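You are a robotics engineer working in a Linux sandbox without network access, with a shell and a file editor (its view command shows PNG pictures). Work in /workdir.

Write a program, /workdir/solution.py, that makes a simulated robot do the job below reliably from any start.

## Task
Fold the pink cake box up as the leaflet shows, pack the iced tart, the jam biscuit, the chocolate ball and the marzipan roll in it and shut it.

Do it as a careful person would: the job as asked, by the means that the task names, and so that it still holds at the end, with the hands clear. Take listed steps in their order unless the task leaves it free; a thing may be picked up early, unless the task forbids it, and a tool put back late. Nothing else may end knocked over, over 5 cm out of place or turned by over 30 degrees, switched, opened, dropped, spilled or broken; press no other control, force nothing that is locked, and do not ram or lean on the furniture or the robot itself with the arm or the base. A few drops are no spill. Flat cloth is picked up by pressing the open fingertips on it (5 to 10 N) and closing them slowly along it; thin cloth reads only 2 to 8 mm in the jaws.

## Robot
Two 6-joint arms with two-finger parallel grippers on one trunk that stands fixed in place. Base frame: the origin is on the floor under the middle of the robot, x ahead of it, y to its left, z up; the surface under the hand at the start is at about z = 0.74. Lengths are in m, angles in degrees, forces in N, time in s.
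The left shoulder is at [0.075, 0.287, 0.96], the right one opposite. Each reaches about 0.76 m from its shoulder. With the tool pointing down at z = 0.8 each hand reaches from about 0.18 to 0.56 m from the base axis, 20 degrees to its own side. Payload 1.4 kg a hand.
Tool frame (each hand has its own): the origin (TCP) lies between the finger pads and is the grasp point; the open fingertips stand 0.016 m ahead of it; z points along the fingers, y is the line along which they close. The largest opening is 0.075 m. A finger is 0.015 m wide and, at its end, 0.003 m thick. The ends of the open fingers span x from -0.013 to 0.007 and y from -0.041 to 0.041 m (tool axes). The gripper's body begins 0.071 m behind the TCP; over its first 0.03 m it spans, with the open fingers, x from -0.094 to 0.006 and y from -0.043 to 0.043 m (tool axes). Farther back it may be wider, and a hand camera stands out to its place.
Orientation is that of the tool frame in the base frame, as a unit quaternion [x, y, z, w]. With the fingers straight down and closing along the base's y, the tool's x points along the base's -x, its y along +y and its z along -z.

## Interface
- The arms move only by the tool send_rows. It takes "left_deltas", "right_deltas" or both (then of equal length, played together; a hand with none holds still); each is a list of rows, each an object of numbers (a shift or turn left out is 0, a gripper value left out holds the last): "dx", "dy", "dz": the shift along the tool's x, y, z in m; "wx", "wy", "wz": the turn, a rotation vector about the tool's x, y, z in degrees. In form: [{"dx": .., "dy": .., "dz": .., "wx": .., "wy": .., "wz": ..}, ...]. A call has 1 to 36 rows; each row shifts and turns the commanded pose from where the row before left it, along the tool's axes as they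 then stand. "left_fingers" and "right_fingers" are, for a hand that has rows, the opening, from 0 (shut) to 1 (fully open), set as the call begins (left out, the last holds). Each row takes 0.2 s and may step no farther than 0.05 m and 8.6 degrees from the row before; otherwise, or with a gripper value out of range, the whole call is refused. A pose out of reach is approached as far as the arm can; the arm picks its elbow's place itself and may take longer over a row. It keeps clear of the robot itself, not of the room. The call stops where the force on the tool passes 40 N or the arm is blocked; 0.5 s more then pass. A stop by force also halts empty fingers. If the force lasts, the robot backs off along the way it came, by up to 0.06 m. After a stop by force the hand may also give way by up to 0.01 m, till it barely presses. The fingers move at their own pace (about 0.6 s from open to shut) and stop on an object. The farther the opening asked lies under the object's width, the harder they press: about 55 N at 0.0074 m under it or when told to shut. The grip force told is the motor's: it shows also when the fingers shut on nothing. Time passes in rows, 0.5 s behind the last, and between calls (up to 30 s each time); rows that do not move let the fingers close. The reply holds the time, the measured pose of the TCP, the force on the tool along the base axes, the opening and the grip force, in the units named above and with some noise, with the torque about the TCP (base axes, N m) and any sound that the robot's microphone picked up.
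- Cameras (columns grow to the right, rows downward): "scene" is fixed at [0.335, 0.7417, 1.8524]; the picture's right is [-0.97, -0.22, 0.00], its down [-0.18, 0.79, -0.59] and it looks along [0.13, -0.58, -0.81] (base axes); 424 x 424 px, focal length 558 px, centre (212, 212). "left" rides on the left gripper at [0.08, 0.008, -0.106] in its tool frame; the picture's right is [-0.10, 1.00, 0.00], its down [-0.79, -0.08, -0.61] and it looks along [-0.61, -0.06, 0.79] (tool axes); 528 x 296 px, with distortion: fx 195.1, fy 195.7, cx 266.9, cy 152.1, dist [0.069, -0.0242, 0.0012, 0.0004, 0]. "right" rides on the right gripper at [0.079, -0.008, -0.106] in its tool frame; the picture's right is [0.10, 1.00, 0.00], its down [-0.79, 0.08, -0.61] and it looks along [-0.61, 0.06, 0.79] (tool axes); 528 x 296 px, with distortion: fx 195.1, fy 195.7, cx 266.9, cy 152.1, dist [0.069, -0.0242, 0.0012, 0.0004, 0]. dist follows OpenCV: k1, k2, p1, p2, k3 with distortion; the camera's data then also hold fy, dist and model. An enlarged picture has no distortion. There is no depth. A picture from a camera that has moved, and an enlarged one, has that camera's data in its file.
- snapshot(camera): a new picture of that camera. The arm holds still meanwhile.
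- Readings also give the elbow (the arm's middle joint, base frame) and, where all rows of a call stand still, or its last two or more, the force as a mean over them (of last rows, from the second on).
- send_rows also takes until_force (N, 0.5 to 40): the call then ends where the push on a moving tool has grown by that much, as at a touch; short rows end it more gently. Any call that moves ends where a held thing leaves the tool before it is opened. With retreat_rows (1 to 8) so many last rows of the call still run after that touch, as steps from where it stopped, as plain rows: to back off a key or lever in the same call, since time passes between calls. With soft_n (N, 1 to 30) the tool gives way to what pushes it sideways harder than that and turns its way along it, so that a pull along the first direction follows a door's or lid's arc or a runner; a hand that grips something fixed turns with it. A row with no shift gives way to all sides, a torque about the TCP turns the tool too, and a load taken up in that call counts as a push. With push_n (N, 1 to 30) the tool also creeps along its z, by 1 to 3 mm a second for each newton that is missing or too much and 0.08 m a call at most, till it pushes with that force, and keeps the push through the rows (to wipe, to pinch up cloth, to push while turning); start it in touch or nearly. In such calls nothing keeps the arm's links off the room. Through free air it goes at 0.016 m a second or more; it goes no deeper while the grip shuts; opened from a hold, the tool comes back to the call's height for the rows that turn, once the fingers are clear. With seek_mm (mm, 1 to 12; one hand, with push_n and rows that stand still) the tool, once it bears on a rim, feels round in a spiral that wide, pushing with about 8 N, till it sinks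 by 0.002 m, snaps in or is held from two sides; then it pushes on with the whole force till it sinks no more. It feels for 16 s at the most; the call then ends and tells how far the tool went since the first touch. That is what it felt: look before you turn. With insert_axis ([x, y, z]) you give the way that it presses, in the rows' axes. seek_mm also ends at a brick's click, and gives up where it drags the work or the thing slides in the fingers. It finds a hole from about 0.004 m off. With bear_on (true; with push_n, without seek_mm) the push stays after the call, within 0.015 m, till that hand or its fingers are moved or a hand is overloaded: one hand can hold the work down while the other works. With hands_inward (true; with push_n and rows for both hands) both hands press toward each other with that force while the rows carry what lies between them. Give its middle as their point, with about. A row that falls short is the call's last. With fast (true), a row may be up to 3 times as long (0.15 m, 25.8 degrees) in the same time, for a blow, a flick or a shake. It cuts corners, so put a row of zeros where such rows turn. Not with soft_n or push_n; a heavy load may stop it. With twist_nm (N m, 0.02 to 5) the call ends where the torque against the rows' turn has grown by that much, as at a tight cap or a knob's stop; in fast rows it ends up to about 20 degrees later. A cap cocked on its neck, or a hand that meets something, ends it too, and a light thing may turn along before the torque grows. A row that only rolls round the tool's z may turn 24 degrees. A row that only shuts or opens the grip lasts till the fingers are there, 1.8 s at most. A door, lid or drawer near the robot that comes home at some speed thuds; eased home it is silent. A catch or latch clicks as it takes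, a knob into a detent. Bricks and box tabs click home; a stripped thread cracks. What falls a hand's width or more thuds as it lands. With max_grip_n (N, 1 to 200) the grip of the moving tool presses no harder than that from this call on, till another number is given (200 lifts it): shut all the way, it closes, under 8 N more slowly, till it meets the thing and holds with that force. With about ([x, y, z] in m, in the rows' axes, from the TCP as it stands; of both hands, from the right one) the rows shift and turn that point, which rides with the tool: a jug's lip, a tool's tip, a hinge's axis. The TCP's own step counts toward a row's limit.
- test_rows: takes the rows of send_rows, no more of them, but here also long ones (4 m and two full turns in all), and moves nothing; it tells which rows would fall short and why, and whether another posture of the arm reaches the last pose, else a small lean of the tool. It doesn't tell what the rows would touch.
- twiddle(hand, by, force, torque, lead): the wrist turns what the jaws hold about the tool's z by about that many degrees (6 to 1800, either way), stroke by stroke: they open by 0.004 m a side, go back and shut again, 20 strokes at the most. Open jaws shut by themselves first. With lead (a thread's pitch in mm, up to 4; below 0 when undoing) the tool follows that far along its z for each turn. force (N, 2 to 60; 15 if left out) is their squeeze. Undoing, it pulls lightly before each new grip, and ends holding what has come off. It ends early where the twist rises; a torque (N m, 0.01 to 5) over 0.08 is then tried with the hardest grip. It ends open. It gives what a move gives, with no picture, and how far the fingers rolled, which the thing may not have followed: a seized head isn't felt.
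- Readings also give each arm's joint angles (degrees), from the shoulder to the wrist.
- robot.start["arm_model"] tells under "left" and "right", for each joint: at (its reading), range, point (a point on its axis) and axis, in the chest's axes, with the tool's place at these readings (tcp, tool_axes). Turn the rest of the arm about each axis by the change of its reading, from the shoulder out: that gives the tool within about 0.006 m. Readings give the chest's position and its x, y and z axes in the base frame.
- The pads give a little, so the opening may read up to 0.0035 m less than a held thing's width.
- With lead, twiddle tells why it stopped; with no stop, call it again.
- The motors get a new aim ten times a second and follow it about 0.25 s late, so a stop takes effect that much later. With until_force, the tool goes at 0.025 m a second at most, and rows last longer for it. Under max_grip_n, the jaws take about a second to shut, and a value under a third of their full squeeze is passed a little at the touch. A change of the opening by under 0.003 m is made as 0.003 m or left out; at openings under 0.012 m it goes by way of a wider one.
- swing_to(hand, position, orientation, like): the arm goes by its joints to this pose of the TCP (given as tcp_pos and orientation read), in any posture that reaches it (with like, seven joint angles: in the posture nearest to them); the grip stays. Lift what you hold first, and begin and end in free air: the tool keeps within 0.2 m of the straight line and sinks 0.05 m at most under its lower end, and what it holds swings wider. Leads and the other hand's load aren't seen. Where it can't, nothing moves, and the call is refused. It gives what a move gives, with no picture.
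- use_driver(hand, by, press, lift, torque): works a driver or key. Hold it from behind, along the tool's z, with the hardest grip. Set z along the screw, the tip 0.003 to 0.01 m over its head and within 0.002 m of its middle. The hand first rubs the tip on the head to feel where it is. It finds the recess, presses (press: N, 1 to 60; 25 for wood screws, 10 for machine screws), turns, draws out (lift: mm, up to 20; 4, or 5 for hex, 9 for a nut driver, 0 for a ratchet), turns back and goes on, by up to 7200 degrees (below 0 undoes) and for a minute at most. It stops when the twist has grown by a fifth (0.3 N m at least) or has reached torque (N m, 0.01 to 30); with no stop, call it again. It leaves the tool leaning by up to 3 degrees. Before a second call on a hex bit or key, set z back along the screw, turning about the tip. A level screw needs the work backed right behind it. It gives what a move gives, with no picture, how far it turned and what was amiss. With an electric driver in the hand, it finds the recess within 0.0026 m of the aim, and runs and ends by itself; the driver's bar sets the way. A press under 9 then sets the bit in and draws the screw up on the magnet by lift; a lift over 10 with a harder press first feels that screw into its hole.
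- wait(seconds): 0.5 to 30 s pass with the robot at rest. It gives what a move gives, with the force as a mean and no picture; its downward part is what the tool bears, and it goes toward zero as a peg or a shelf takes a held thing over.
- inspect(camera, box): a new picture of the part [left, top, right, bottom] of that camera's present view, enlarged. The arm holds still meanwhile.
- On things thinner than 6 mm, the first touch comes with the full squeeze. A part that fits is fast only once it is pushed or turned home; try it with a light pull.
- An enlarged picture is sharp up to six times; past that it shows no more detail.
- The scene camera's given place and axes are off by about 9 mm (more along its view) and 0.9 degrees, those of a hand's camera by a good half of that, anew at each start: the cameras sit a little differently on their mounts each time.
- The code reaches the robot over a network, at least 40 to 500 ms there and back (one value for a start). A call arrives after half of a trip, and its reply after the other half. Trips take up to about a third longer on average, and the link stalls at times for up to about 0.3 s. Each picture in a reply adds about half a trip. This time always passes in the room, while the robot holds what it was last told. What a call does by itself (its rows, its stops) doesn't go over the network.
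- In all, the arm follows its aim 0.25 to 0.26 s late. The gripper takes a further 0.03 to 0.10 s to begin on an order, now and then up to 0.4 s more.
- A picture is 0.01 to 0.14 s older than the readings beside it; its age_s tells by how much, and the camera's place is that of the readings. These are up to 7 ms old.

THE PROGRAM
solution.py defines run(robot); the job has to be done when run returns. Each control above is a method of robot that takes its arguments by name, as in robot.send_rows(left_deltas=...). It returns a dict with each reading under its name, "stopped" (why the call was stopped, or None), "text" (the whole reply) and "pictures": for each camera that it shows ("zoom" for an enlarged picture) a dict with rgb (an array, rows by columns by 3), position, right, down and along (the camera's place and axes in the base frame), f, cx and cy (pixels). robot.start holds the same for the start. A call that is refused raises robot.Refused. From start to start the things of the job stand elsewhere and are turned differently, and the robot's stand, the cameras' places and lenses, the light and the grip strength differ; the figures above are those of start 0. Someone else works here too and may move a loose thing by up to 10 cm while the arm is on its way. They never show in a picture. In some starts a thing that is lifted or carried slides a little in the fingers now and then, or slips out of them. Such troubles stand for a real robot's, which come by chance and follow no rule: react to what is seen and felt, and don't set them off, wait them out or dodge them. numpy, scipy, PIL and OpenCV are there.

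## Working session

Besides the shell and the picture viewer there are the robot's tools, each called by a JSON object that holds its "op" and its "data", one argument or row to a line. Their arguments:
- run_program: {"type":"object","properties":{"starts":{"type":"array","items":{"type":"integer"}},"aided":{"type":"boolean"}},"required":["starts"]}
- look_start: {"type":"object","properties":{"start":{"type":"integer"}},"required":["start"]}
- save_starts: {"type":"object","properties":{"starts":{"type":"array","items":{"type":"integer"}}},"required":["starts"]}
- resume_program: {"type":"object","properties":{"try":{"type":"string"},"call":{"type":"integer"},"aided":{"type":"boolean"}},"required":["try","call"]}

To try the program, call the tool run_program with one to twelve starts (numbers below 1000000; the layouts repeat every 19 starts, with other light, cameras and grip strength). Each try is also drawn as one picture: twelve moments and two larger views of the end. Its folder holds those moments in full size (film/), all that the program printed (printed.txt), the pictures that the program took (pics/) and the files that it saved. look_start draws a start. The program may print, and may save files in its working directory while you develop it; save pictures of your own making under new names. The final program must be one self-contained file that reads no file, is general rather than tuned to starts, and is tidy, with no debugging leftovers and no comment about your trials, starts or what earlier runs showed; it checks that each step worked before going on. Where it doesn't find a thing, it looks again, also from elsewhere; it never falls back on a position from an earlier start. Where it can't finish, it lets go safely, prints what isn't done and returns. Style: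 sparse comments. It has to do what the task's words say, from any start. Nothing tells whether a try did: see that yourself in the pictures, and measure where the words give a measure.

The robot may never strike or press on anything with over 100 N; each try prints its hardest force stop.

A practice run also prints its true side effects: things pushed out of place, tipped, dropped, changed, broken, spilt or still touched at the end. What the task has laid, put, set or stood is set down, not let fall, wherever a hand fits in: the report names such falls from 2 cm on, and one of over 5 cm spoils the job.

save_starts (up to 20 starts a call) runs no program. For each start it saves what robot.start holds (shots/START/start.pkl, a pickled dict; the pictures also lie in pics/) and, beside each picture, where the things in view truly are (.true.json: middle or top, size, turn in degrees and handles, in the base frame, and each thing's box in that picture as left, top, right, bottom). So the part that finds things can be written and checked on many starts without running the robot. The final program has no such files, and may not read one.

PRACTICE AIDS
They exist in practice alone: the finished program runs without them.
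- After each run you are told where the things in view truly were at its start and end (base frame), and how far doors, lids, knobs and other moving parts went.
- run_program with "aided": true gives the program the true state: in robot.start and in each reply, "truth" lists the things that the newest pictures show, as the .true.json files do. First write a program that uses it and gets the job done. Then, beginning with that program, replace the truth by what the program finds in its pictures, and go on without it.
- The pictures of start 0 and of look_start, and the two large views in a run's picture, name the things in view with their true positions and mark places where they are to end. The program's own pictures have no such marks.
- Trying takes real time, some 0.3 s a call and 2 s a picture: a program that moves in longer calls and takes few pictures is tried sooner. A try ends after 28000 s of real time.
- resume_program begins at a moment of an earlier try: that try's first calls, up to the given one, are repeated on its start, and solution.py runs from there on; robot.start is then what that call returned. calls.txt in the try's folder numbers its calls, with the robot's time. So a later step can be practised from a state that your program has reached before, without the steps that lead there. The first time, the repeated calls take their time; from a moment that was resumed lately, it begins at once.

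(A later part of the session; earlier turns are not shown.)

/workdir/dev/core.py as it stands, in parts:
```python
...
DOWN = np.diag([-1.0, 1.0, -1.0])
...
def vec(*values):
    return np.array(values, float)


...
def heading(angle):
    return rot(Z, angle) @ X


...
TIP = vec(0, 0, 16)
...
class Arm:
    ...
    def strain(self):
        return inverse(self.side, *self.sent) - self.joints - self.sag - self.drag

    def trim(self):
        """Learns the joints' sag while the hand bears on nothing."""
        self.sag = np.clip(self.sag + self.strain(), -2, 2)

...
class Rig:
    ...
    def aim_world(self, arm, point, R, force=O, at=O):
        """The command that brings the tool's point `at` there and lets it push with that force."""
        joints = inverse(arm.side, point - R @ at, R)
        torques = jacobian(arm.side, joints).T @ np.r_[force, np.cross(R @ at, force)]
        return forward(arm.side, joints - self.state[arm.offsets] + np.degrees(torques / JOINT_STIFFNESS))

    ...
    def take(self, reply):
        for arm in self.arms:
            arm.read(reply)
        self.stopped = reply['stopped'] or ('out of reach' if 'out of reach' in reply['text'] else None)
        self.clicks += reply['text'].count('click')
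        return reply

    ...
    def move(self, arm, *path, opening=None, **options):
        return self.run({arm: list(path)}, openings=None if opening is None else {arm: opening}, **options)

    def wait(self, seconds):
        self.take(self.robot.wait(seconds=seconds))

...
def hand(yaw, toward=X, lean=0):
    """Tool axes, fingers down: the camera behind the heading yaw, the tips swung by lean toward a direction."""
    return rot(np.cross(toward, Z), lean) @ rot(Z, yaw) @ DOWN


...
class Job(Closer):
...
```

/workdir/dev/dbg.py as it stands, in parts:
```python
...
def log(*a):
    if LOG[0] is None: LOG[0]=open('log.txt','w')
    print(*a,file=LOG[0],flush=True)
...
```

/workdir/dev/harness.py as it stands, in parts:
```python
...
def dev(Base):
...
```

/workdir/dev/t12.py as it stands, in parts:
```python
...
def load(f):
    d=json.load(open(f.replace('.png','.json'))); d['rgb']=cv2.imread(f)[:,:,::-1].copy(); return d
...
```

```bash
cd /workdir/runs/078_start13; ls | head -30; sed -n '313,320p' calls.txt | cut -c1-700; grep -n -A60 'narrow r' log.txt | sed -E 's/(lid|lw|rw|back|tuck|[lr][fb]e)=[-0-9]*\([-0-9]*\) //g' | cut -c1-200 | head -75
```

```text
cakes.pkl
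calls.txt
ck_find_blank.pkl
ck_fold_back.pkl
ck_fold_ears.pkl
ck_fold_front.pkl
ck_fold_left_side.pkl
ck_fold_right_side.pkl
ck_set_box.pkl
film
film.png
log.txt
ov
pics
printed.txt
solution.py
313 589.1 s send_rows
314 589.5 s snapshot
315 591.1 s send_rows
316 592.6 s send_rows
317 592.9 s snapshot
318 594.5 s send_rows
319 599.0 s send_rows
320 599.4 s snapshot
80:311 585s narrow r [ -2.8 -65.5  52.4] f [-0.2 -0.3 -1.5] w37 | ro=88(44) rt=70(30) ri=15(7) | [369 232  -9] tilt1 [370 226   3]
81-314 589s stroked r [ -6.8 -72.7  22.1] f [-0.7 -1.4 -1.4] w26 | ro=89(44) rt=101(30) ri=56(7) | [367 232  -9]  [370 226   3]
82-  # 315 ['stopped in row 4 (right hand): the held thing left the tool; the commanded pose is now the measured one'] 'stopped in row 4 (right hand): the held thing left the tool
83-317 593s squeezed r [  2.5 -82.9  21. ] f [-2.5 -1.8  0.7] w6 | ro=90(44) rt=74(30) ri=106(7) | [372 224  -4]  [370 226   3]
84-  # 319 ['heard: click, click']
85-320 599s slid r [ -0.3 -82.8  -0.5] f [ -2.   -0.8 -10. ] w7 | ro=90(44) rt=90(30) ri=91(7) | [372 224  -3]  [370 226   3]
86-== ck fold_right_side call 322 t 602.2
87-330 620s lifted l [ -3.  146.3  51.6] f [ 0.2 -1.5  0. ] w75 | lo=7(0) lt=59(0) li=14(0) | [367 219   0]  [355 230   0]
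88-333 625s rest l [  2.7 219.2  70.6] f [-0.  0.  0.] w75 | lt=30(30) li=4(5) | [367 219   0]  [356 229   0]
89-335 627s before l [ -1.9 183.6   5.1] f [-0.4  0.5  0.9] w56 | lt=30(30) li=4(5) | [367 219   0]  [356 229   0]
90-337 631s under l [ -1.1 146.9  36.5] f [-0.5  0.1  1.5] w56 | lo=16(-0) lt=41(30) li=6(5) | [367 219   0]  [356 229   0]
91-339 635s up l [-1.2 77.1 70.4] f [-0.6  0.   1. ] w56 | lo=82(-0) lt=45(30) li=7(5) | [367 219   0]  [356 229   0]
92-342 645s rest l [  3.1 202.2  82.3] f [-0.  0.  0.] w56 | lt=31(29) li=4(9) | [366 219   0]  [355 230   0]
93-344 646s behind l [-10.8 180.1  59.9] f [-0.3  0.1  0.8] w48 | lo=46(48) lt=31(29) li=4(9) | [366 219   0]  [355 230   0]
94-346 650s 115 l [-9.3 96.3 72.1] f [-0.4 -0.3  0.3] w48 | lo=77(48) lt=39(29) li=6(9) | [366 219   0]  [355 230   0]
95-348 653s 180 l [-9.8 68.2 47. ] f [-0.2  0.5 -0.5] w48 | lo=90(48) lt=75(29) li=13(9) | [366 219   0]  [355 230   0]
96-350 655s narrow l [-9.7 69.6 44.3] f [-0.2  0.7 -0.6] w37 | lo=89(48) lt=86(29) li=14(9) | [366 219   0]  [355 230   0]
97-353 659s stroked l [-10.5  73.4  18.7] f [-0.5  0.6 -0. ] w26 | lo=89(48) lt=101(29) li=50(9) | [366 219   0]  [355 230   0]
98-  # 354 ['stopped in row 4 (left hand): the held thing left the tool; the commanded pose is now the measured one'] 'stopped in row 4 (left hand): the held thing left the tool;
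99-356 664s squeezed l [-10.9  86.7  19.5] f [-0.   0.5 -1.6] w6 | lo=90(48) lt=73(29) li=107(9) | [368 221   0]  [355 230   0]
100-  # 358 ['heard: click, click']
101-359 669s slid l [-11.9  86.4   2.5] f [-0.5  0.1 -9.9] w6 | lo=90(48) lt=90(29) li=90(9) | [367 221   0]  [355 230   0]
102-  look#366 l ok=True shift 3 n112 sp0.001 bare0.01 su1 0.0s lw=9(17)
103-== ck fold_left_side call 371 t 688.0
104-  look#373 l ok=True shift 29 n273 sp0.000 bare0.05 su2 0.4s lw=9(24)
105-  look#375 l ok=True shift 1 n339 sp0.002 bare0.05 su4 0.0s lw=9(23)
106-  look#382 l ok=True shift 2 n355 sp0.017 bare0.01 su4 0.4s lw=9(22)
107-382 705s set l [-35.1  88.  116.6] f [0. 0. 0.] w75 | | [345 134  38]  [335 139  38]
108-== ck set_box call 383 t 708.7
109-385 712s iced tart plan [12. 24.  0. 38.] | | [345 134  38]  [335 139  38]
110-387 720s saw 0.81 [0.  5.2 0. ] None | | [345 134  38]  [335 139  38]
111-389 721s saw 0.82 [0. 0. 0.] None | | [345 134  38]  [335 139  38]
112-391 726s touch 13.8 | | [345 134  38]  [335 139  38]
113-392 729s before [-24.1 -18.2 -29.6] | | [345 134  38]  [335 139  38]
114-393 736s offset 25.8 -20.5 -32.9 | | [345 134  38]  [335 139  38]
115-394 736s grip [19.9 -1.8 26.5] r [ -57.6 -316.3   36.9] f [ 0.8 -1.6 -8.9] w0 | | [345 134  38]  [335 139  38]
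116-397 740s iced tart plan [12. 24. 30. 38.] | | [345 134  38]  [335 139  38]
117-399 746s saw 0.51 [-2.2  0.   0. ] None | | [345 134  38]  [335 139  38]
118-402 750s iced tart plan [12. 24. 40. 38.] | | [345 134  38]  [335 139  38]
119-404 758s saw 0.74 [6.  2.3 0. ] None | | [345 134  38]  [335 139  38]
120-406 760s saw 0.76 [ 0.8 -1.5  0. ] None | | [345 134  38]  [335 139  38]
121-408 765s touch 1.6 | | [345 134  38]  [335 139  38]
122-409 767s before [-22.6 -19.  -25.9] | | [345 134  38]  [335 139  38]
123-410 774s offset 30.9 1.3 -28.7 | | [345 134  38]  [335 139  38]
124-411 774s grip [18.1  0.5 22.6] r [ -61.9 -315.5   32.7] f [-1.2 -0.7 -5.6] w0 | | [345 134  38]  [335 139  38]
125-416 782s iced tart plan [12. 24.  0. 38.] | | [345 134  38]  [335 139  38]
126-418 788s saw 0.80 [-1.4  9.   0. ] None | | [345 134  38]  [335 139  38]
127-420 789s saw 0.81 [ 0.8 -0.7  0. ] None | | [345 134  38]  [335 139  38]
128-422 794s touch 11.4 | | [345 134  38]  [335 139  38]
129-423 797s before [-22.  -13.1 -24.9] | | [345 134  38]  [335 139  38]
130-424 804s offset 22.5 -14.9 -27.0 | | [345 134  38]  [335 139  38]
131-425 804s grip [16.7 -1.4 21.6] r [ -81.5 -308.5   31. ] f [ 0.1 -1.2 -7. ] w0 | | [345 134  38]  [335 139  38]
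132-430 812s iced tart plan [12. 24. 50. 38.] | | [345 134  38]  [335 139  38]
133-432 816s saw 0.64 [-2.2  4.5  0. ] None | | [345 134  38]  [335 139  38]
134-434 818s saw 0.64 [-0.7 -2.2  0. ] None | | [345 134  38]  [335 139  38]
135-436 823s touch 0.9 | | [345 134  38]  [335 139  38]
136-437 826s before [-24.6 -17.7 -24.8] | | [345 134  38]  [335 139  38]
137-438 832s offset 30.2 9.2 -26.4 | | [345 134  38]  [335 139  38]
138-439 832s grip [17.   0.9 20.6] r [ -80.1 -315.7   30.4] f [-2.  -0.7 -4.7] w0 | | [345 134  38]  [335 139  38]
139-444 840s iced tart plan [ 12.  24. -20.  38.] | | [345 134  38]  [335 139  38]
140-446 844s saw 0.75 [5.3 6.7 0. ] None | | [345 134  38]  [335 139  38]
```

```bash
cd /workdir/runs; for s in 1 6 2 9; do echo "== $s"; grep -n -B2 -A3 'stopped in' 078_start$s/log.txt | grep -v 'held thing' | sed -E 's/(tuck|[lr][fb]e)=[-0-9]*\([-0-9]*\) //g' | cut -c1-260 | head -24; done; grep -n -i 'force' 078_start1/printed.txt | tail -3
```

```text
== 1
31-128 184s over l [-4.9 99.  84.6] f [  2.5  -6.  -12.6] w2 | front=85(89) back=124(0) lw=52(62) | [409 154  83]  [401 167  72]
32-130 196s held l [-4.  99.2 84.1] f [  2.3  -5.6 -11.7] w1 | front=85(89) back=125(0) lw=52(62) | [409 154  83]  [401 167  72]
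33:  # 132 ['stopped in row 1 (right hand): the force on the tool passed its limit at 40 N (the readings are from after the stop); the commanded pose is now the measured one'] 'stopped in row 1 (right hand): the force on the tool passed
34-  look#135 l ok=True shift 22 n127 sp0.007 bare0.00 su16 0.0s
35-135 202s back done l [ 74.2  99.5 145.6] f [ 0.  0. -0.] w75 | front=85(88) back=66(69) lid=-21(-25) lw=35(34) | [411 156  82]  [403 166  82]
36-== ck fold_back call 137 t 207.7
== 6
9-43 62s rest l [-45.6  25.9 113.6] f [ 0. -0. -0.] w75 | front=15(17) | [349 219  20]  [341 225  21]
10-48 67s touch 0.3 | front=15(16) | [349 219  20]  [342 225  21]
11:  # 50 ['stopped in row 1 (left hand): the force on the tool passed its limit at 40 N (the readings are from after the stop); the commanded pose is now the measured one'] 'stopped in row 1 (left hand): the force on the tool passed 
12-52 71s tilted l [-39.9  30.4   0.9] f [ -2.1  -0.7 -17.1] w70 | front=17(15) | [348 219  20]  [342 225  21]
13-56 74s rest l [-39.3  27.2 110.9] f [0. 0. 0.] w75 | front=17(18) | [348 219  20]  [340 226  21]
14-61 80s touch -0.1 | front=17(17) | [348 219  20]  [341 225  21]
--
36-140 199s over l [15.2 94.8 82.4] f [-2.1 -1.  -6.1] w1 | front=86(93) back=132(0) lid=-67(0) lw=61(67) | [397 161  79]  [391 178  75]
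37-142 212s held l [15.  94.8 82.3] f [-2.  -1.  -5.9] w1 | front=86(93) back=132(0) lid=-67(0) lw=61(67) | [397 161  79]  [391 178  75]
38:  # 144 ['stopped in row 1 (right hand): the force on the tool passed its limit at 40 N (the readings are from after the stop); the commanded pose is now the measured one'] 'stopped in row 1 (right hand): the force on the tool passed
39-  look#147 l ok=True shift 17 n120 sp0.000 bare0.00 su7 0.0s
40-147 218s back done l [ 76.1  96.4 146.3] f [-0.  0.  0.] w75 | front=86(93) back=70(71) lid=-33(-33) lw=35(36) | [397 160  79]  [390 171  80]
41-== ck fold_back call 149 t 223.9
--
93-320 522s narrow l [-6.  71.1 43.5] f [-0.1  0.6 -0.9] w37 | front=87(81) lo=86(41) lt=89(28) li=12(8) | [369 212   2]  [357 222   1]
94-323 526s stroked l [-8.1 73.4 17.4] f [-0.7  0.8  1. ] w26 | front=87(81) lo=89(41) lt=100(28) li=50(8) | [369 212   2]  [357 222   1]
96-326 529s squeezed l [-8.1 82.5 18.3] f [-0.8  1.7  0.4] w12 | front=87(81) lo=89(41) lt=84(28) li=85(8) | [369 213   2]  [357 222   1]
97-328 530s hard l [-8.3 84.4 18. ] f [-0.9  1.3  0.8] w6 | front=87(81) lo=90(41) lt=72(28) li=108(8) | [369 212   2]  [357 222   1]
98-  # 330 ['heard: click, click']
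== 2
7-42 69s rest l [-41.  -29.8 117.2] f [-0.  0.  0.] w75 |  | [351 272 -26]  [357 269 -28]
8-47 74s touch 0.8 |  | [351 272 -26]  [359 269 -28]
9:  # 49 ['stopped in row 1 (left hand): the force on the tool passed its limit at 40 N (the readings are from after the stop); the commanded pose is now the measured one'] 'stopped in row 1 (left hand): the force on the tool passed 
10-51 78s tilted l [-41.7 -30.6   3.2] f [ -3.3  -1.2 -19.2] w67 |  | [353 271 -26]  [359 269 -28]
11-55 82s rest l [-43.2 -25.9 113.4] f [-0.  0. -0.] w75 | front=1(2) | [353 271 -26]  [358 267 -27]
12-60 88s touch 0.7 |  | [353 271 -26]  [360 267 -27]
--
17-81 118s rest l [-47.4 -31.8 116. ] f [-0.  0.  0.] w75 | front=25(24) | [360 269 -25]  [365 265 -27]
18-86 124s touch 0.1 | front=25(26) | [360 269 -25]  [366 264 -27]
19:  # 88 ['stopped in row 1 (left hand): the force on the tool passed its limit at 40 N (the readings are from after the stop); the commanded pose is now the measured one'] 'stopped in row 1 (left hand): the force on the tool passed 
20-90 129s tilted l [-39.1 -28.3   2.1] f [ -2.8  -0.9 -18.3] w60 | front=45(26) | [364 266 -25]  [366 264 -27]
21-94 133s rest l [-45.7 -28.7 117. ] f [ 0. -0.  0.] w75 | front=25(28) | [364 265 -25]  [368 261 -26]
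22-99 139s touch 0.1 | front=25(27) | [364 265 -25]  [369 261 -26]
--
82-314 537s narrow r [ -5.1 -70.7  47.3] f [ 0.2  0.7 -1.4] w37 | lw=35(36) ro=90(47) rt=80(28) ri=13(6) | [368 238   2] tilt1 [371 228   2]
83-317 542s stroked r [-11.7 -78.3  16.6] f [-0.5 -1.2 -0.3] w28 | lw=35(36) ro=90(47) rt=103(28) ri=53(6) | [367 238   2]  [371 228   2]
85-320 546s squeezed r [ -8.4 -87.8  18. ] f [ 0.1  0.1 -1.7] w6 | lw=35(36) ro=90(47) rt=72(28) ri=108(6) | [369 237   4]  [371 228   2]
86-  # 322 ['heard: click, click']
87-323 552s slid r [-10.7 -89.   -1.8] f [  0.3   0.7 -12. ] w6 | lw=35(36) ro=90(47) rt=89(28) ri=92(6) | [369 236   4]  [371 228   2]
--
98-353 604s narrow l [-9.4 72.9 40.8] f [0.2 0.3 0.3] w37 | lo=90(44) lt=85(28) li=14(8) | [370 234   4]  [370 230   2]
99-356 608s stroked l [-11.4  78.5  15.1] f [ 0.1 -0.3  0.9] w26 | lo=90(44) lt=104(28) li=46(8) | [370 234   4]  [370 230   2]
101-359 612s squeezed l [-11.9  88.7  16.5] f [-0.1  1.   0.1] w6 | lo=90(44) lt=73(28) li=107(8) | [370 234   4]  [370 230   2]
102-  # 361 ['heard: click, click']
== 9
8-31 56s rest l [-49.6  28.6 114.4] f [-0. -0.  0.] w75 | front=23(25) | [353 247   9]  [348 250  10]
9-36 63s touch -0.1 | front=23(23) | [353 247   9]  [349 250  10]
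10:  # 39 ['stopped in row 3 (left hand): the force on the tool passed its limit at 40 N (the readings are from after the stop); the commanded pose is now the measured one'] 'stopped in row 3 (left hand): the force on the tool passed 
11-40 73s tilted l [-47.8  31.6   3.7] f [-0.1  0.2 -0.1] w50 | front=28(23) | [360 249   8]  [349 250  10]
12-44 78s rest l [-46.6  26.8 110.7] f [-0.1  0.   0.2] w75 | front=28(28) | [361 249   8]  [356 251   9]
13-49 85s touch -0.6 | front=28(29) | [361 249   8]  [356 251   9]
--
76-269 554s narrow r [ -6.6 -69.8  48.3] f [-0.2 -0.4 -0.8] w38 | back=88(86) lw=35(36) ro=90(42) rt=74(32) ri=15(7) | [397 229   5]  [387 225   6]
77-272 560s stroked r [-11.6 -79.8  20. ] f [-0.9 -1.1 -1.2] w26 | front=86(82) lw=35(36) ro=90(42) rt=102(32) ri=55(7) | [396 229   5]  [387 225   6]
79-275 565s squeezed r [-11.8 -88.7  19.1] f [-0.6 -1.1 -0.7] w6 | back=88(86) lw=35(36) ro=90(42) rt=73(32) ri=107(7) | [396 225   6]  [387 225   6]
80-  # 277 ['heard: click, click']
81-278 572s slid r [-13.8 -89.   -0.8] f [ -0.7  -0.4 -10.3] w6 | back=88(86) lw=35(36) ro=90(42) rt=90(32) ri=91(7) | [396 225   6]  [387 225   6]
```

```bash
cd /workdir; cat > solution.py <<'EOF'
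import sys; sys.path.insert(0,'/workdir/dev')
from harness import *
@guard
def run(robot):
    g=dev(Job)(robot); a=g.right; r=g.robot
    def show(tag):
        log(tag,'t',r.t,'strain',a.strain().round(2),'d',(a.reading[0]-a.sent[0]).round(1),'F',np.round(r.reply.get('right_ft_force',0),1),g.stopped and g.stopped[:40])
    def sync():
        tip,R=a.sent
        g.take(r.swing_to(hand='right',position=[float(x) for x in (tip-R@TIP)/1000],orientation=[float(x) for x in Rotation.from_matrix(R).as_quat()]))
    log(robot.start['right_orientation'],robot.start['right_tcp_pos'])
    P=(vec(300,-300,950),DOWN); Q=(vec(450,-100,950),hand(40,X,20))
    g.move(a,P,pause=2); show('park')
    g.move(a,Q,pause=2); show('Q')
    sync(); show('sync'); g.wait(1); show('wait')
    g.move(a,P,pause=2); show('park')
    sync(); show('sync')
    R=hand(0,X,30); S=vec(240,-20,741)
    g.move(a,(S+80*Z,R),opening=0,pause=2); show('over')
    for f in (0,6,12,17,20,23,26,29,32,35,38,42):
        g.move(a,g.aim_world(a,S,R,-f*Z),step=8); show(f'f{f}')
        if g.stopped: break
        g.move(a,pause=2); show(f'  still')
        if g.stopped: break
    g.wait(1); show('wait')
    g.move(a,(S+120*Z,R),pause=2); show('over')
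    g.move(a,Q,pause=2); show('Q')
    sync(); show('sync')
    g.move(a,P,pause=2); show('park')
EOF
cat dev/dbg.py | head -40
```

```text
from core import *
import core,time,pickle
np.set_printoptions(suppress=True,precision=1,linewidth=200)
LOG=[None]
def log(*a):
    if LOG[0] is None: LOG[0]=open('log.txt','w')
    print(*a,file=LOG[0],flush=True)
def tname(f):
    w=f.split()
    if len(w)==1: return {'front':'front wall','back':'back wall','lid':'lid','tuck':'tuck flap'}[f]
    return w[0]+' '+{'outer':'outer wall','top':'wall top','inner':'inner wall','wing':'lid wing'}.get(w[1],' '.join(w[1:]))
def short(f): return ''.join(w[0] for w in f.split()) if ' ' in f else f
def overlay(pic,p,R,angles,k=1.5):
    im=cv2.resize(pic.rgb[:,:,::-1],None,fx=k,fy=k,interpolation=cv2.INTER_CUBIC)
    px=np.clip(pic.project((place(angles,RIM,RIM_OWNER)[0]-p)@R),-2e3,2e3)
    for i in range(len(PANELS)): cv2.polylines(im,[np.int32(((px[RIM_OWNER==i]+.5)*k-.5)*16)],True,(255,255,0),1,cv2.LINE_AA,4)
    return im
def show(s):
    z=s.R[:,2]; return f"{s.arm.name[0]} p{np.rint(s.points[0]).astype(int).tolist()} yaw{bearing(-s.R[:,0]):.0f} lean{np.degrees(np.arccos(-z[2])):.0f}@{bearing(z):.0f} room{s.room:.0f}"
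```

{"op": "run_program", "data": {
  "starts": [1]
}}

```text
start 1: the program ran to its end; ended at 27 s after 13 calls; force stops 0; side effects: none; picture: runs/079_start1/film.png
truly, at the start (base frame, m): pink cake box middle [0.386, 0.184, 0.741], turned -56.0 degrees; iced tart middle [0.561, -0.219, 0.756], turned 177.0 degrees; pink cake box inside top [0.389, 0.186, 0.742], turned -56.0 degrees; jam biscuit middle [0.465, -0.213, 0.756], turned 177.0 degrees; chocolate ball middle [0.568, -0.099, 0.759], turned 177.0 degrees; marzipan roll middle [0.472, -0.093, 0.756], turned -177.0 degrees; pink cake box front wall middle [0.316, 0.138, 0.741], turned to 0.0 degrees (shut 90.0, open 0.0); pink cake box back wall middle [0.456, 0.231, 0.741], turned to -0.0 degrees (shut 90.0, open 0.0); pink cake box left outer wall middle [0.321, 0.282, 0.741], turned to -0.0 degrees (shut 90.0, open 0.0); pink cake box left front ear middle [0.254, 0.233, 0.741], turned to -0.0 degrees (shut 90.0, open 0.0); pink cake box right outer wall middle [0.451, 0.087, 0.741], turned to -0.0 degrees (shut 90.0, open 0.0); pink cake box right front ear middle [0.38, 0.043, 0.741], turned to -0.0 degrees (shut 90.0, open 0.0); pink cake box left wall top middle [0.306, 0.305, 0.741], turned to 0.0 degrees (shut 90.0, open 0.0); pink cake box right wall top middle [0.466, 0.063, 0.741], turned to 0.0 degrees (shut 90.0, open 0.0); pink cake box left back ear middle [0.392, 0.325, 0.741], turned to 0.0 degrees (shut 90.0, open 0.0); pink cake box right back ear middle [0.518, 0.135, 0.741], turned to 0.0 degrees (shut 90.0, open 0.0)
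truly, at the end (base frame, m): pink cake box middle [0.386, 0.184, 0.741], turned -56.0 degrees; iced tart middle [0.561, -0.219, 0.756], turned 177.0 degrees; pink cake box inside top [0.389, 0.186, 0.742], turned -56.0 degrees; jam biscuit middle [0.465, -0.213, 0.756], turned 177.0 degrees; chocolate ball middle [0.568, -0.099, 0.759], turned 177.0 degrees; marzipan roll middle [0.472, -0.093, 0.756], turned -177.0 degrees; pink cake box front wall middle [0.316, 0.138, 0.741], turned to 0.0 degrees (shut 90.0, open 0.0); pink cake box back wall middle [0.456, 0.231, 0.741], turned to -0.0 degrees (shut 90.0, open 0.0); pink cake box left outer wall middle [0.321, 0.282, 0.741], turned to -0.0 degrees (shut 90.0, open 0.0); pink cake box left front ear middle [0.254, 0.233, 0.741], turned to -0.0 degrees (shut 90.0, open 0.0); pink cake box right outer wall middle [0.451, 0.087, 0.741], turned to -0.0 degrees (shut 90.0, open 0.0); pink cake box right front ear middle [0.38, 0.043, 0.741], turned to -0.0 degrees (shut 90.0, open 0.0); pink cake box left wall top middle [0.306, 0.305, 0.741], turned to 0.0 degrees (shut 90.0, open 0.0); pink cake box right wall top middle [0.466, 0.063, 0.741], turned to 0.0 degrees (shut 90.0, open 0.0); pink cake box left back ear middle [0.392, 0.325, 0.741], turned to 0.0 degrees (shut 90.0, open 0.0); pink cake box right back ear middle [0.518, 0.135, 0.741], turned to 0.0 degrees (shut 90.0, open 0.0)
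truly, parts that move: pink cake box front wall turns from 90 (shut) to 0 (open) degrees: 0 at the start, 0 to 0 on the way, 0 at the end; pink cake box back wall turns from 90 (shut) to 0 (open) degrees: -0 at the start, -0 to -0 on the way, -0 at the end; pink cake box left outer wall turns from 90 (shut) to 0 (open) degrees: -0 at the start, -0 to -0 on the way, -0 at the end; pink cake box left front ear turns from 90 (shut) to 0 (open) degrees: -0 at the start, -0 to -0 on the way, -0 at the end; pink cake box right outer wall turns from 90 (shut) to 0 (open) degrees: -0 at the start, -0 to -0 on the way, -0 at the end; pink cake box right front ear turns from 90 (shut) to 0 (open) degrees: -0 at the start, -0 to -0 on the way, -0 at the end; pink cake box left wall top turns from 90 (shut) to 0 (open) degrees: 0 at the start, 0 to 0 on the way, 0 at the end; pink cake box right wall top turns from 90 (shut) to 0 (open) degrees: 0 at the start, 0 to 0 on the way, 0 at the end
```

```bash
cd /workdir; cat runs/079_start1/log.txt | cut -c1-330; cat runs/079_start1/printed.txt | tail -5
```

```text
[0.001, 1.0, -0.007, 0.001] [0.2566, -0.4651, 1.0145]
park t 2.7 strain [-0.   0.5 -0.2  0.3  0.3  0.1] d [1.1 0.1 0.7] F [0.2 0.  0.8] None
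Q t 5.8 strain [-0.2 -0.2  0.3 -0.1 -0.  -0.3] d [-1.3  0.7  0.9] F [-1.8 -0.3 -0.7] None
sync t 6.6 strain [-0.1 -0.4  0.6 -0.1 -0.  -0.2] d [-0.4  0.7  0.9] F [-1.6 -1.7 -0.4] None
wait t 8.1 strain [-0.1 -0.4  0.7 -0.2 -0.  -0.2] d [-0.4  0.7  1. ] F [-1.3 -1.2 -0.6] None
park t 11.3 strain [-0.7  0.4 -0.5  0.4 -0.  -1.2] d [ 1.3  3.7 -1.2] F [ 1.2 -0.5  0.4] None
sync t 12.1 strain [-0.1  0.3 -0.6  0.2 -0.  -0.4] d [ 0.4  0.4 -1.5] F [ 1.2 -0.1 -0.7] None
over t 15.6 strain [ 0.2  0.  -1.   0.7  0.2  0.3] d [-0.5 -2.7 -1.2] F [-0.6 -1.3  0.4] None
  # 8 ["right hand out of reach, approached as far as the arm can: row 3 (row 3: the arm would meet the robot's body; short by 0.005 m and 0.0 degrees)"]
f0 t 16.8 strain [-0.1 -0.3 -0.3  0.2 -0.2 -0.2] d [0. 0. 0.] F [ 0.4 -0.2  0.7] out of reach
wait t 18.3 strain [-0.1 -0.3 -0.3  0.2 -0.2 -0.2] d [-0.1  0.   0. ] F [ 0.5 -0.7  0.8] None
over t 19.9 strain [-0.6 -0.1  0.  -0.2 -0.6 -0.7] d [-2.2 -1.3 -3.4] F [ 0.1  0.4 -1.3] None
Q t 22.9 strain [-0.4  1.  -1.6  0.5 -0.4 -0.3] d [-4.8 -0.4  1.4] F [-1.8 -1.2 -0.9] None
sync t 23.6 strain [-0.2 -0.  -0.   0.  -0.5 -0.1] d [-0.4  0.3  1.3] F [-1.8 -0.4 -0.9] None
park t 26.8 strain [-0.1  0.2 -0.4  0.5 -0.  -0.5] d [ 2.4  0.7 -1.5] F [ 1.3 -0.2 -0.2] None
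```

```bash
cd /workdir; cat > /tmp/s.py <<'EOF'
import sys; sys.path.insert(0,'/workdir/dev')
from dbg import *
import glob,os
np.set_printoptions(precision=2)
for run in sys.argv[1:]:
    print(run)
    for s in Job.STEPS:
        f=f'/workdir/runs/{run}/ck_{s}.pkl'
        if os.path.exists(f):
            d,n,T=pickle.load(open(f,'rb'))
            print(f'  {s[:14]:14}',*[f"{k[0]} sag{d[k].sag.round(1)} st{d[k].strain().round(1)}" for k in('left','right')])
EOF
python3 /tmp/s.py 078_start13 078_start6 078_start9 078_start1
```

```text
078_start13
  find_blank     l sag[-0.2  0.4  0.   0.1 -0.1 -0.2] st[0. 0. 0. 0. 0. 0.] r sag[0. 0. 0. 0. 0. 0.] st[-0.   0.5 -0.6  0.4  0.3  0.3]
  fold_front     l sag[-0.5  0.3 -0.5  0.3 -0.4 -0.3] st[-0.  0.  0.  0.  0.  0.] r sag[0. 0. 0. 0. 0. 0.] st[-0.1  0.5 -0.6  0.4  0.2  0.2]
  fold_back      l sag[ 0.   0.6 -0.4  0.7  0.3  0.2] st[-0.1  0.  -0.  -0.1 -0.1 -0. ] r sag[-0.   0.1 -0.4  0.2  0.2 -0.1] st[-0.3  0.1  0.1 -0.2 -0.3 -0.1]
  fold_ears      l sag[-0.3  0.1 -0.6  1.   0.   0.1] st[-0.2  2.2  1.2 -1.5  3.5 -0.8] r sag[-0.1 -0.1  0.   0.1  0.   0.1] st[0. 0. 0. 0. 0. 0.]
  fold_right_sid l sag[-0.6  0.2 -0.9  0.9 -0.2 -0.4] st[ 0.3 -0.6  0.5 -1.4  0.4  0.5] r sag[-0.  -0.8  1.2 -0.9  0.1 -0.1] st[ 0.3  4.9  1.   3.5 -1.6 -1.5]
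  fold_left_side l sag[-0.2 -0.4 -0.   0.4 -0.4 -0. ] st[-0.1  0.1 -0.1 -0.  -0.  -0. ] r sag[-0.  -0.8  1.2 -0.9  0.1 -0.1] st[ 3.6  7.9 -8.4  7.8  6.5  2.3]
  set_box        l sag[-0.1  0.3 -0.1 -0.1 -0.4 -0.3] st[ 0.  -0.4  0.1  0.1  0.   0.4] r sag[-0.  -0.8  1.2 -0.9  0.1 -0.1] st[ 3.7  7.9 -8.5  7.8  6.6  2.4]
078_start6
  find_blank     l sag[ 0.1 -0.3  0.4 -0.2 -0.   0.1] st[-0.  0.  0.  0. -0.  0.] r sag[0. 0. 0. 0. 0. 0.] st[ 0.1  0.3  0.2 -0.3 -0.2  0.1]
  fold_front     l sag[ 0.2  0.4 -0.2  0.3  0.8  0.4] st[0. 0. 0. 0. 0. 0.] r sag[0. 0. 0. 0. 0. 0.] st[ 0.2  0.3  0.1 -0.2 -0.2  0.1]
  fold_back      l sag[0.5 0.4 0.2 0.4 0.3 0.6] st[-0.2 -0.1  0.   0.1 -0.1 -0.1] r sag[-0.1 -1.   1.9 -1.3 -0.1 -0. ] st[-1.5  0.5  2.  -3.7 -2.  -2. ]
  fold_ears      l sag[ 0.1 -0.3  0.2  0.1 -0.1  0.5] st[-0.1  2.2  1.2 -1.3  3.6 -0.6] r sag[-0.4 -2.   2.  -2.  -0.7 -0.5] st[-0.  -0.5  2.1 -2.2  0.  -0. ]
  fold_right_sid l sag[ 0.1 -0.3  0.4 -0.4 -0.1  0.1] st[ 0.2  0.2 -0.9  1.5  0.2  0.1] r sag[-0.4 -1.5  2.  -2.  -0.4 -0.7] st[ 0.4  4.9  0.5  2.8 -0.2 -0.9]
  fold_left_side l sag[ 0.5 -0.1 -0.8  0.9  0.   0.4] st[-0.1  0.1 -0.2  0.   0.  -0. ] r sag[-0.4 -1.5  2.  -2.  -0.4 -0.7] st[ 3.3  7.5 -5.8  4.4  5.3  2.2]
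  set_box        l sag[ 0.4  0.7  0.2 -0.4 -0.1  0.2] st[-0.5 -1.   0.3  0.4 -0.3 -0.4] r sag[-0.4 -1.5  2.  -2.  -0.4 -0.7] st[ 3.3  7.5 -5.8  4.3  5.3  2.2]
078_start9
  find_blank     l sag[ 0.2 -0.   0.2 -0.2  0.2  0.3] st[ 0.  0.  0.  0.  0. -0.] r sag[0. 0. 0. 0. 0. 0.] st[ 0.2  0.1 -0.3  0.4 -0.2  0.1]
  fold_front     l sag[ 0.3  1.3 -1.8  2.   0.4  0.5] st[-0.  -0.   0.   0.3  0.   0. ] r sag[0. 0. 0. 0. 0. 0.] st[ 0.   0.3 -0.4  0.4 -0.2 -0.1]
  fold_back      l sag[ 1.1  1.1 -2.   2.   1.4  1.1] st[ 0.1  0.1 -0.1  1.3 -0.  -0. ] r sag[ 0.3 -0.4  0.7 -0.2  0.   0.3] st[-0.3  0.8 -1.1  0.7 -0.2 -0.7]
  fold_ears      l sag[ 0.7 -0.5 -0.6  1.2  1.5  1.6] st[-0.5  2.1  1.6 -1.2  3.5 -1.3] r sag[ 0.2 -0.2  0.3 -0.1 -0.1  0.3] st[0. 0. 0. 0. 0. 0.]
  fold_right_sid l sag[ 0.5  0.8 -1.8  2.   1.5  0.5] st[ 0.3 -0.6  0.4  0.2  0.2 -0.4] r sag[ 0.  -0.6  0.7 -0.4 -0.5  0. ] st[-0.2  5.7 -0.5  3.4  0.5  0.3]
  fold_left_side l sag[ 0.9  0.2 -1.3  1.6  1.8  0.5] st[-0.   0.  -0.1  0.  -0.1 -0.1] r sag[ 0.  -0.6  0.7 -0.4 -0.5  0. ] st[-0.1  0.7  0.1 -0.4  0.2 -0.1]
  set_box        l sag[ 0.4  1.9 -1.8  2.   0.7  1. ] st[ 0.7 -2.2  0.7 -0.5  0.9  0.6] r sag[ 0.  -0.6  0.7 -0.4 -0.5  0. ] st[-0.2  0.6  0.2 -0.5  0.1 -0.2]
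  pack           l sag[ 0.4  1.9 -1.8  2.   0.7  1. ] st[ 0.7 -2.4  1.  -0.6  1.1  1. ] r sag[-0.  -0.1  0.6 -0.9  0.1  0. ] st[-0.7 -0.2  0.4 -0.1 -0.9 -0.4]
  crease_lid     l sag[-0.1 -2.   1.5 -1.3  0.6  2. ] st[ 0.1  0.9 -0.7  0.3  2.9 -0.7] r sag[-0.2  0.4  0.3 -1.7 -0.1  0.3] st[ 0.  0.  0. -0.  0. -0.]
  hand_over_lid  l sag[-0.1 -2.   1.5 -1.3  0.6  2. ] st[ 0.3  0.6 -0.5  0.7  0.8  0.5] r sag[-0.1 -0.4  0.8 -1.   0.3  0.1] st[-0.1  0.5 -0.7  0.3 -0.3 -0.3]
078_start1
  find_blank     l sag[-0.1  0.1  0.2  0.1 -0.2 -0.1] st[-0.  0.  0.  0. -0.  0.] r sag[0. 0. 0. 0. 0. 0.] st[-0.2  0.2  0.5 -0.3  0.3  0. ]
  fold_front     l sag[-0.1  0.6 -0.6  0.  -0.2 -0.4] st[0. 0. 0. 0. 0. 0.] r sag[0. 0. 0. 0. 0. 0.] st[-0.1  0.1  0.4 -0.3  0.3  0. ]
  fold_back      l sag[-0.7  0.8 -0.2 -0.3 -0.6 -0.9] st[-0.2 -0.   0.  -0.  -0.1 -0.1] r sag[-0.4  0.5 -0.1 -0.3 -0.1 -0.1] st[-0.8 -0.8  4.4 -5.1 -1.9 -1.3]
  fold_ears      l sag[ 0.   1.  -1.1  0.1 -0.3  0.1] st[-0.1  1.4  2.4 -1.8  3.7 -0.6] r sag[-0.5 -1.8  2.  -2.  -0.9 -0.4] st[-0.   0.   0.2 -1.2  0.   0. ]
```

```bash
cd /workdir; cat > solution.py <<'EOF'
import sys; sys.path.insert(0,'/workdir/dev')
from harness import *
@guard
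def run(robot):
    g=dev(Job)(robot,'/workdir/runs/078_start1/ck_fold_front.pkl') if False else dev(Job)(robot); a=g.right; r=g.robot
    def show(tag):
        log(tag,'t',r.t,'strain',a.strain().round(2),'d',(a.reading[0]-a.sent[0]).round(1),'F',np.round(r.reply.get('right_ft_force',0),1),g.stopped and g.stopped[:40])
    def sync():
        tip,R=a.sent
        g.take(r.swing_to(hand='right',position=[float(x) for x in (tip-R@TIP)/1000],orientation=[float(x) for x in Rotation.from_matrix(R).as_quat()]))
    P=(vec(300,-300,950),DOWN); Q=(vec(450,-100,950),hand(40,X,20))
    R=hand(75,heading(75),30); S=vec(330,-60,741)
    g.move(a,P,(S+80*Z,R),opening=0,pause=2); show('over'); a.trim()
    g.move(a,g.aim_world(a,S,R,-8*Z),step=8); show('8')
    try:
        sync(); show('sync'); g.wait(1); show('wait')
    except Exception as e: log(e)
    g.move(a,(S+80*Z,R),pause=2); show('over')
    a.sent=a.command=a.reading; a.sag*=0
    g.move(a,(S+80*Z,R),pause=2); show('over')
    for f in (0,6,12,17,20,23,26,29,32,35,38,42):
        g.move(a,g.aim_world(a,S,R,-f*Z),step=8); show(f'f{f}')
        if g.stopped: break
        g.move(g.left,opening=(0,75)[f%2]); show(f'  left')
        if g.stopped: break
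    log(r.reply['text'])
    g.wait(1); show('wait')
    g.move(a,(S+120*Z,R),pause=2); show('over')
    g.move(a,P,pause=2); show('park')
EOF
```

```text
(no output)
```

{"op": "run_program", "data": {
  "starts": [1],
  "aided": true
}}

```text
start 1: the program ran to its end; ended at 47 s after 32 calls; force stops 1, the hardest at 43 N; side effects: none; picture: runs/080_start1/film.png
truly, at the start (base frame, m): pink cake box middle [0.386, 0.184, 0.741], turned -56.0 degrees; iced tart middle [0.561, -0.219, 0.756], turned 177.0 degrees; pink cake box inside top [0.389, 0.186, 0.742], turned -56.0 degrees; jam biscuit middle [0.465, -0.213, 0.756], turned 177.0 degrees; chocolate ball middle [0.568, -0.099, 0.759], turned 177.0 degrees; marzipan roll middle [0.472, -0.093, 0.756], turned -177.0 degrees; pink cake box front wall middle [0.316, 0.138, 0.741], turned to 0.0 degrees (shut 90.0, open 0.0); pink cake box back wall middle [0.456, 0.231, 0.741], turned to -0.0 degrees (shut 90.0, open 0.0); pink cake box left outer wall middle [0.321, 0.282, 0.741], turned to -0.0 degrees (shut 90.0, open 0.0); pink cake box left front ear middle [0.254, 0.233, 0.741], turned to -0.0 degrees (shut 90.0, open 0.0); pink cake box right outer wall middle [0.451, 0.087, 0.741], turned to -0.0 degrees (shut 90.0, open 0.0); pink cake box right front ear middle [0.38, 0.043, 0.741], turned to -0.0 degrees (shut 90.0, open 0.0); pink cake box left wall top middle [0.306, 0.305, 0.741], turned to 0.0 degrees (shut 90.0, open 0.0); pink cake box right wall top middle [0.466, 0.063, 0.741], turned to 0.0 degrees (shut 90.0, open 0.0); pink cake box left back ear middle [0.392, 0.325, 0.741], turned to 0.0 degrees (shut 90.0, open 0.0); pink cake box right back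 ear middle [0.518, 0.135, 0.741], turned to 0.0 degrees (shut 90.0, open 0.0)
truly, at the end (base frame, m): pink cake box middle [0.386, 0.184, 0.741], turned -56.0 degrees; iced tart middle [0.561, -0.219, 0.756], turned 177.0 degrees; pink cake box inside top [0.389, 0.186, 0.742], turned -56.0 degrees; jam biscuit middle [0.465, -0.213, 0.756], turned 177.0 degrees; chocolate ball middle [0.568, -0.099, 0.759], turned 177.0 degrees; marzipan roll middle [0.472, -0.093, 0.756], turned -177.0 degrees; pink cake box front wall middle [0.316, 0.138, 0.741], turned to 0.0 degrees (shut 90.0, open 0.0); pink cake box back wall middle [0.456, 0.231, 0.741], turned to -0.0 degrees (shut 90.0, open 0.0); pink cake box left outer wall middle [0.321, 0.282, 0.741], turned to -0.0 degrees (shut 90.0, open 0.0); pink cake box left front ear middle [0.254, 0.233, 0.741], turned to -0.0 degrees (shut 90.0, open 0.0); pink cake box right outer wall middle [0.451, 0.087, 0.741], turned to -0.0 degrees (shut 90.0, open 0.0); pink cake box right front ear middle [0.38, 0.043, 0.741], turned to -0.0 degrees (shut 90.0, open 0.0); pink cake box left wall top middle [0.306, 0.305, 0.741], turned to 0.0 degrees (shut 90.0, open 0.0); pink cake box right wall top middle [0.466, 0.063, 0.741], turned to 0.0 degrees (shut 90.0, open 0.0); pink cake box left back ear middle [0.392, 0.325, 0.741], turned to 0.0 degrees (shut 90.0, open 0.0); pink cake box right back ear middle [0.518, 0.135, 0.741], turned to 0.0 degrees (shut 90.0, open 0.0)
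truly, parts that move: pink cake box front wall turns from 90 (shut) to 0 (open) degrees: 0 at the start, 0 to 0 on the way, 0 at the end; pink cake box back wall turns from 90 (shut) to 0 (open) degrees: -0 at the start, -0 to -0 on the way, -0 at the end; pink cake box left outer wall turns from 90 (shut) to 0 (open) degrees: -0 at the start, -0 to -0 on the way, -0 at the end; pink cake box left front ear turns from 90 (shut) to 0 (open) degrees: -0 at the start, -0 to -0 on the way, -0 at the end; pink cake box right outer wall turns from 90 (shut) to 0 (open) degrees: -0 at the start, -0 to -0 on the way, -0 at the end; pink cake box right front ear turns from 90 (shut) to 0 (open) degrees: -0 at the start, -0 to -0 on the way, -0 at the end; pink cake box left wall top turns from 90 (shut) to 0 (open) degrees: 0 at the start, 0 to 0 on the way, 0 at the end; pink cake box right wall top turns from 90 (shut) to 0 (open) degrees: 0 at the start, 0 to 0 on the way, 0 at the end
```

```bash
cd /workdir; cat runs/080_start1/log.txt | cut -c1-330
```

```text
over t 4.9 strain [-0.2  0.3 -0.6 -0.  -0.1 -0.1] d [-1.4 -1.   1.7] F [-0.2 -0.4  0.6] None
8 t 8.0 strain [ 0.1  3.5  1.4 -3.8  1.1 -0.4] d [ 3.6  7.5 23.7] F [-5.6 -5.  22. ] None
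sync t 8.8 strain [ 0.3  3.5  1.4 -3.8  1.3 -0.4] d [ 3.5  7.5 23.7] F [-3.7 -4.7 22.6] None
wait t 10.3 strain [ 0.2  3.5  1.4 -3.8  1.3 -0.4] d [ 3.4  7.5 23.7] F [-4.5 -4.9 22.6] None
over t 12.3 strain [-0.  -0.3  0.9 -0.   0.1 -0.1] d [-0.7  0.1 -2.3] F [-0.5 -0.4 -0.9] None
over t 13.4 strain [-0.1  0.3  0.4 -0.3  0.1  0.2] d [2.8 1.8 2.2] F [ 1.3 -0.1 -0.2] None
f0 t 16.2 strain [ 0.1  1.  -0.3 -0.6  0.2  0.6] d [2.5 0.1 6.9] F [-2.  -1.7  6.1] None
  left t 17.4 strain [ 0.1  1.  -0.3 -0.6  0.2  0.6] d [2.5 0.1 7. ] F [-2.2 -1.8  5.4] None
f6 t 18.7 strain [0.1 2.3 0.9 1.3 1.2 0.4] d [19.5 17.9 21.2] F [-1.  -0.3 10.7] None
  left t 19.5 strain [0.  2.3 0.9 1.4 1.2 0.3] d [19.1 18.6 21.2] F [-0.8 -0.6 10.2] None
f12 t 20.9 strain [-0.2  3.6  1.8  3.8  1.9  0.1] d [36.2 35.7 32.8] F [-1.2 -1.8 18.2] None
  left t 21.6 strain [-0.2  3.6  1.8  3.8  1.9  0.1] d [36.1 35.8 32.7] F [-1.3 -2.1 17.1] None
f17 t 22.8 strain [0.  4.7 2.8 5.3 2.9 0.1] d [51.  48.9 40.7] F [-0.7 -0.9 22.4] None
  left t 23.9 strain [0.1 4.7 2.8 5.2 3.  0.1] d [50.7 48.9 40.7] F [-0.8 -0.6 21.5] None
f20 t 24.9 strain [0.  5.5 2.8 6.5 3.6 0.1] d [56.9 56.2 43.8] F [-0.8 -0.4 23.3] None
  left t 26.1 strain [0.  5.5 2.8 6.5 3.6 0.1] d [57.  56.2 43.8] F [-0.3  0.3 22.9] None
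f23 t 27.0 strain [0.2 5.8 3.5 7.3 4.2 0.3] d [65.5 63.7 45.8] F [-1.7  0.  23.4] None
  left t 28.2 strain [0.  5.9 3.4 7.4 4.2 0.2] d [65.2 64.6 46.5] F [-1.2  0.  25.1] None
f26 t 29.2 strain [-0.1  6.4  3.6  9.   4.4 -0. ] d [73.4 72.2 47.4] F [-1.8 -1.  28. ] None
  left t 30.4 strain [-0.   6.3  3.7  8.8  4.6  0.2] d [73.1 72.4 47.5] F [-0.1  0.7 26.7] None
f29 t 31.4 strain [-0.   7.   4.2  9.9  5.1  0.1] d [82.3 81.1 50. ] F [ 0.   1.1 27.8] None
  left t 32.7 strain [-0.1  7.   4.2  9.9  5.1  0.3] d [82.1 81.1 49.8] F [ 0.5  1.8 28.7] None
f32 t 33.7 strain [-0.4  7.7  4.6 11.2  5.4 -0. ] d [90.2 91.1 51.8] F [ 1.8  0.6 33.5] None
  left t 34.8 strain [-0.3  7.8  4.5 11.4  5.4 -0.1] d [90.6 90.8 51.9] F [-0.4 -0.3 33.3] None
f35 t 35.8 strain [-0.1  8.2  5.4 11.9  5.9  0. ] d [100.4  98.9  53.2] F [-0.2  0.8 34.7] None
  left t 37.0 strain [-0.1  8.3  5.4 11.9  5.9  0. ] d [100.4  98.9  53.3] F [-0.7  0.9 34.7] None
f38 t 37.9 strain [-0.2  9.1  5.6 13.4  6.5  0.1] d [109.4 107.9  54.3] F [ 2.5  2.6 37.1] None
  left t 39.1 strain [-0.2  9.1  5.6 13.4  6.5 -0. ] d [109.4 107.8  54.3] F [ 0.4  1.5 35.9] None
  # 29 ['stopped in row 2 (right hand): the force on the tool passed its limit at 43 N (the readings are from after the stop); the commanded pose is now the measured one'] 'stopped in row 2 (right hand): the force on the tool passed
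f42 t 39.9 strain [-0.1 -0.3 -0.3 -0.2 -0.2  0.2] d [0. 0. 0.] F [-0.4  0.   4.9] stopped in row 2 (right hand): the force
t: 39.9
left_tcp_pos: [0.3584, 0.1689, 0.9517]
left_orientation: [-0.001, 1.0, 0.005, 0.002]
left_ft_force: [0.5, 0.3, 0.1]
left_wrist_torque: [-0.01, -0.01, -0.03]
left_width: 0.0
left_gripper_force: 44.7
left_joint angles: [21.2, 21.0, 0.0, 86.0, 73.0, 90.6, 21.3]
left_elbow: [0.1668, 0.2581, 1.2061]
right_tcp_pos: [0.326, -0.0648, 0.7588]
right_orientation: [-0.588, 0.764, 0.166, 0.207]
right_ft_force: [-0.4, 0.0, 4.9]
right_wrist_torque: [0.1, -0.03, 0.0]
right_width: 0.0
right_gripper_force: 0.2
right_joint angles: [36.5, 26.8, 0.0, 131.0, -2.4, 70.8, -34.6]
right_elbow: [0.172, -0.2169, 1.1959]
right joints allow a turn about the tool's z of: [160.0, -80.0]
chest position: [0.0001, -0.0, 0.96]
chest axes: [[1.0, 0.0, 0.0], [0.0, 1.0, 0.0], [0.0, 0.0, 1.0]]
stops so far: 1, the hardest at 43 N
stopped in row 2 (right hand): the force on the tool passed its limit at 43 N (the readings are from after the stop); the commanded pose is now the measured one
wait t 41.4 strain [-0.1 -0.3 -0.3 -0.2 -0.3  0.3] d [ 0.2 -0.3 -0. ] F [-1.2 -1.5  4. ] None
over t 43.4 strain [-0.5 -1.7  0.7 -2.  -1.   0.2] d [ -7.4  -4.9 -12.5] F [ 1.5 -0.2 -0.5] None
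park t 46.5 strain [-1.3 -0.2  1.  -2.1 -2.7 -1.6] d [-5.2 -1.3  2.2] F [-1.3  0.8 -0.9] None
```

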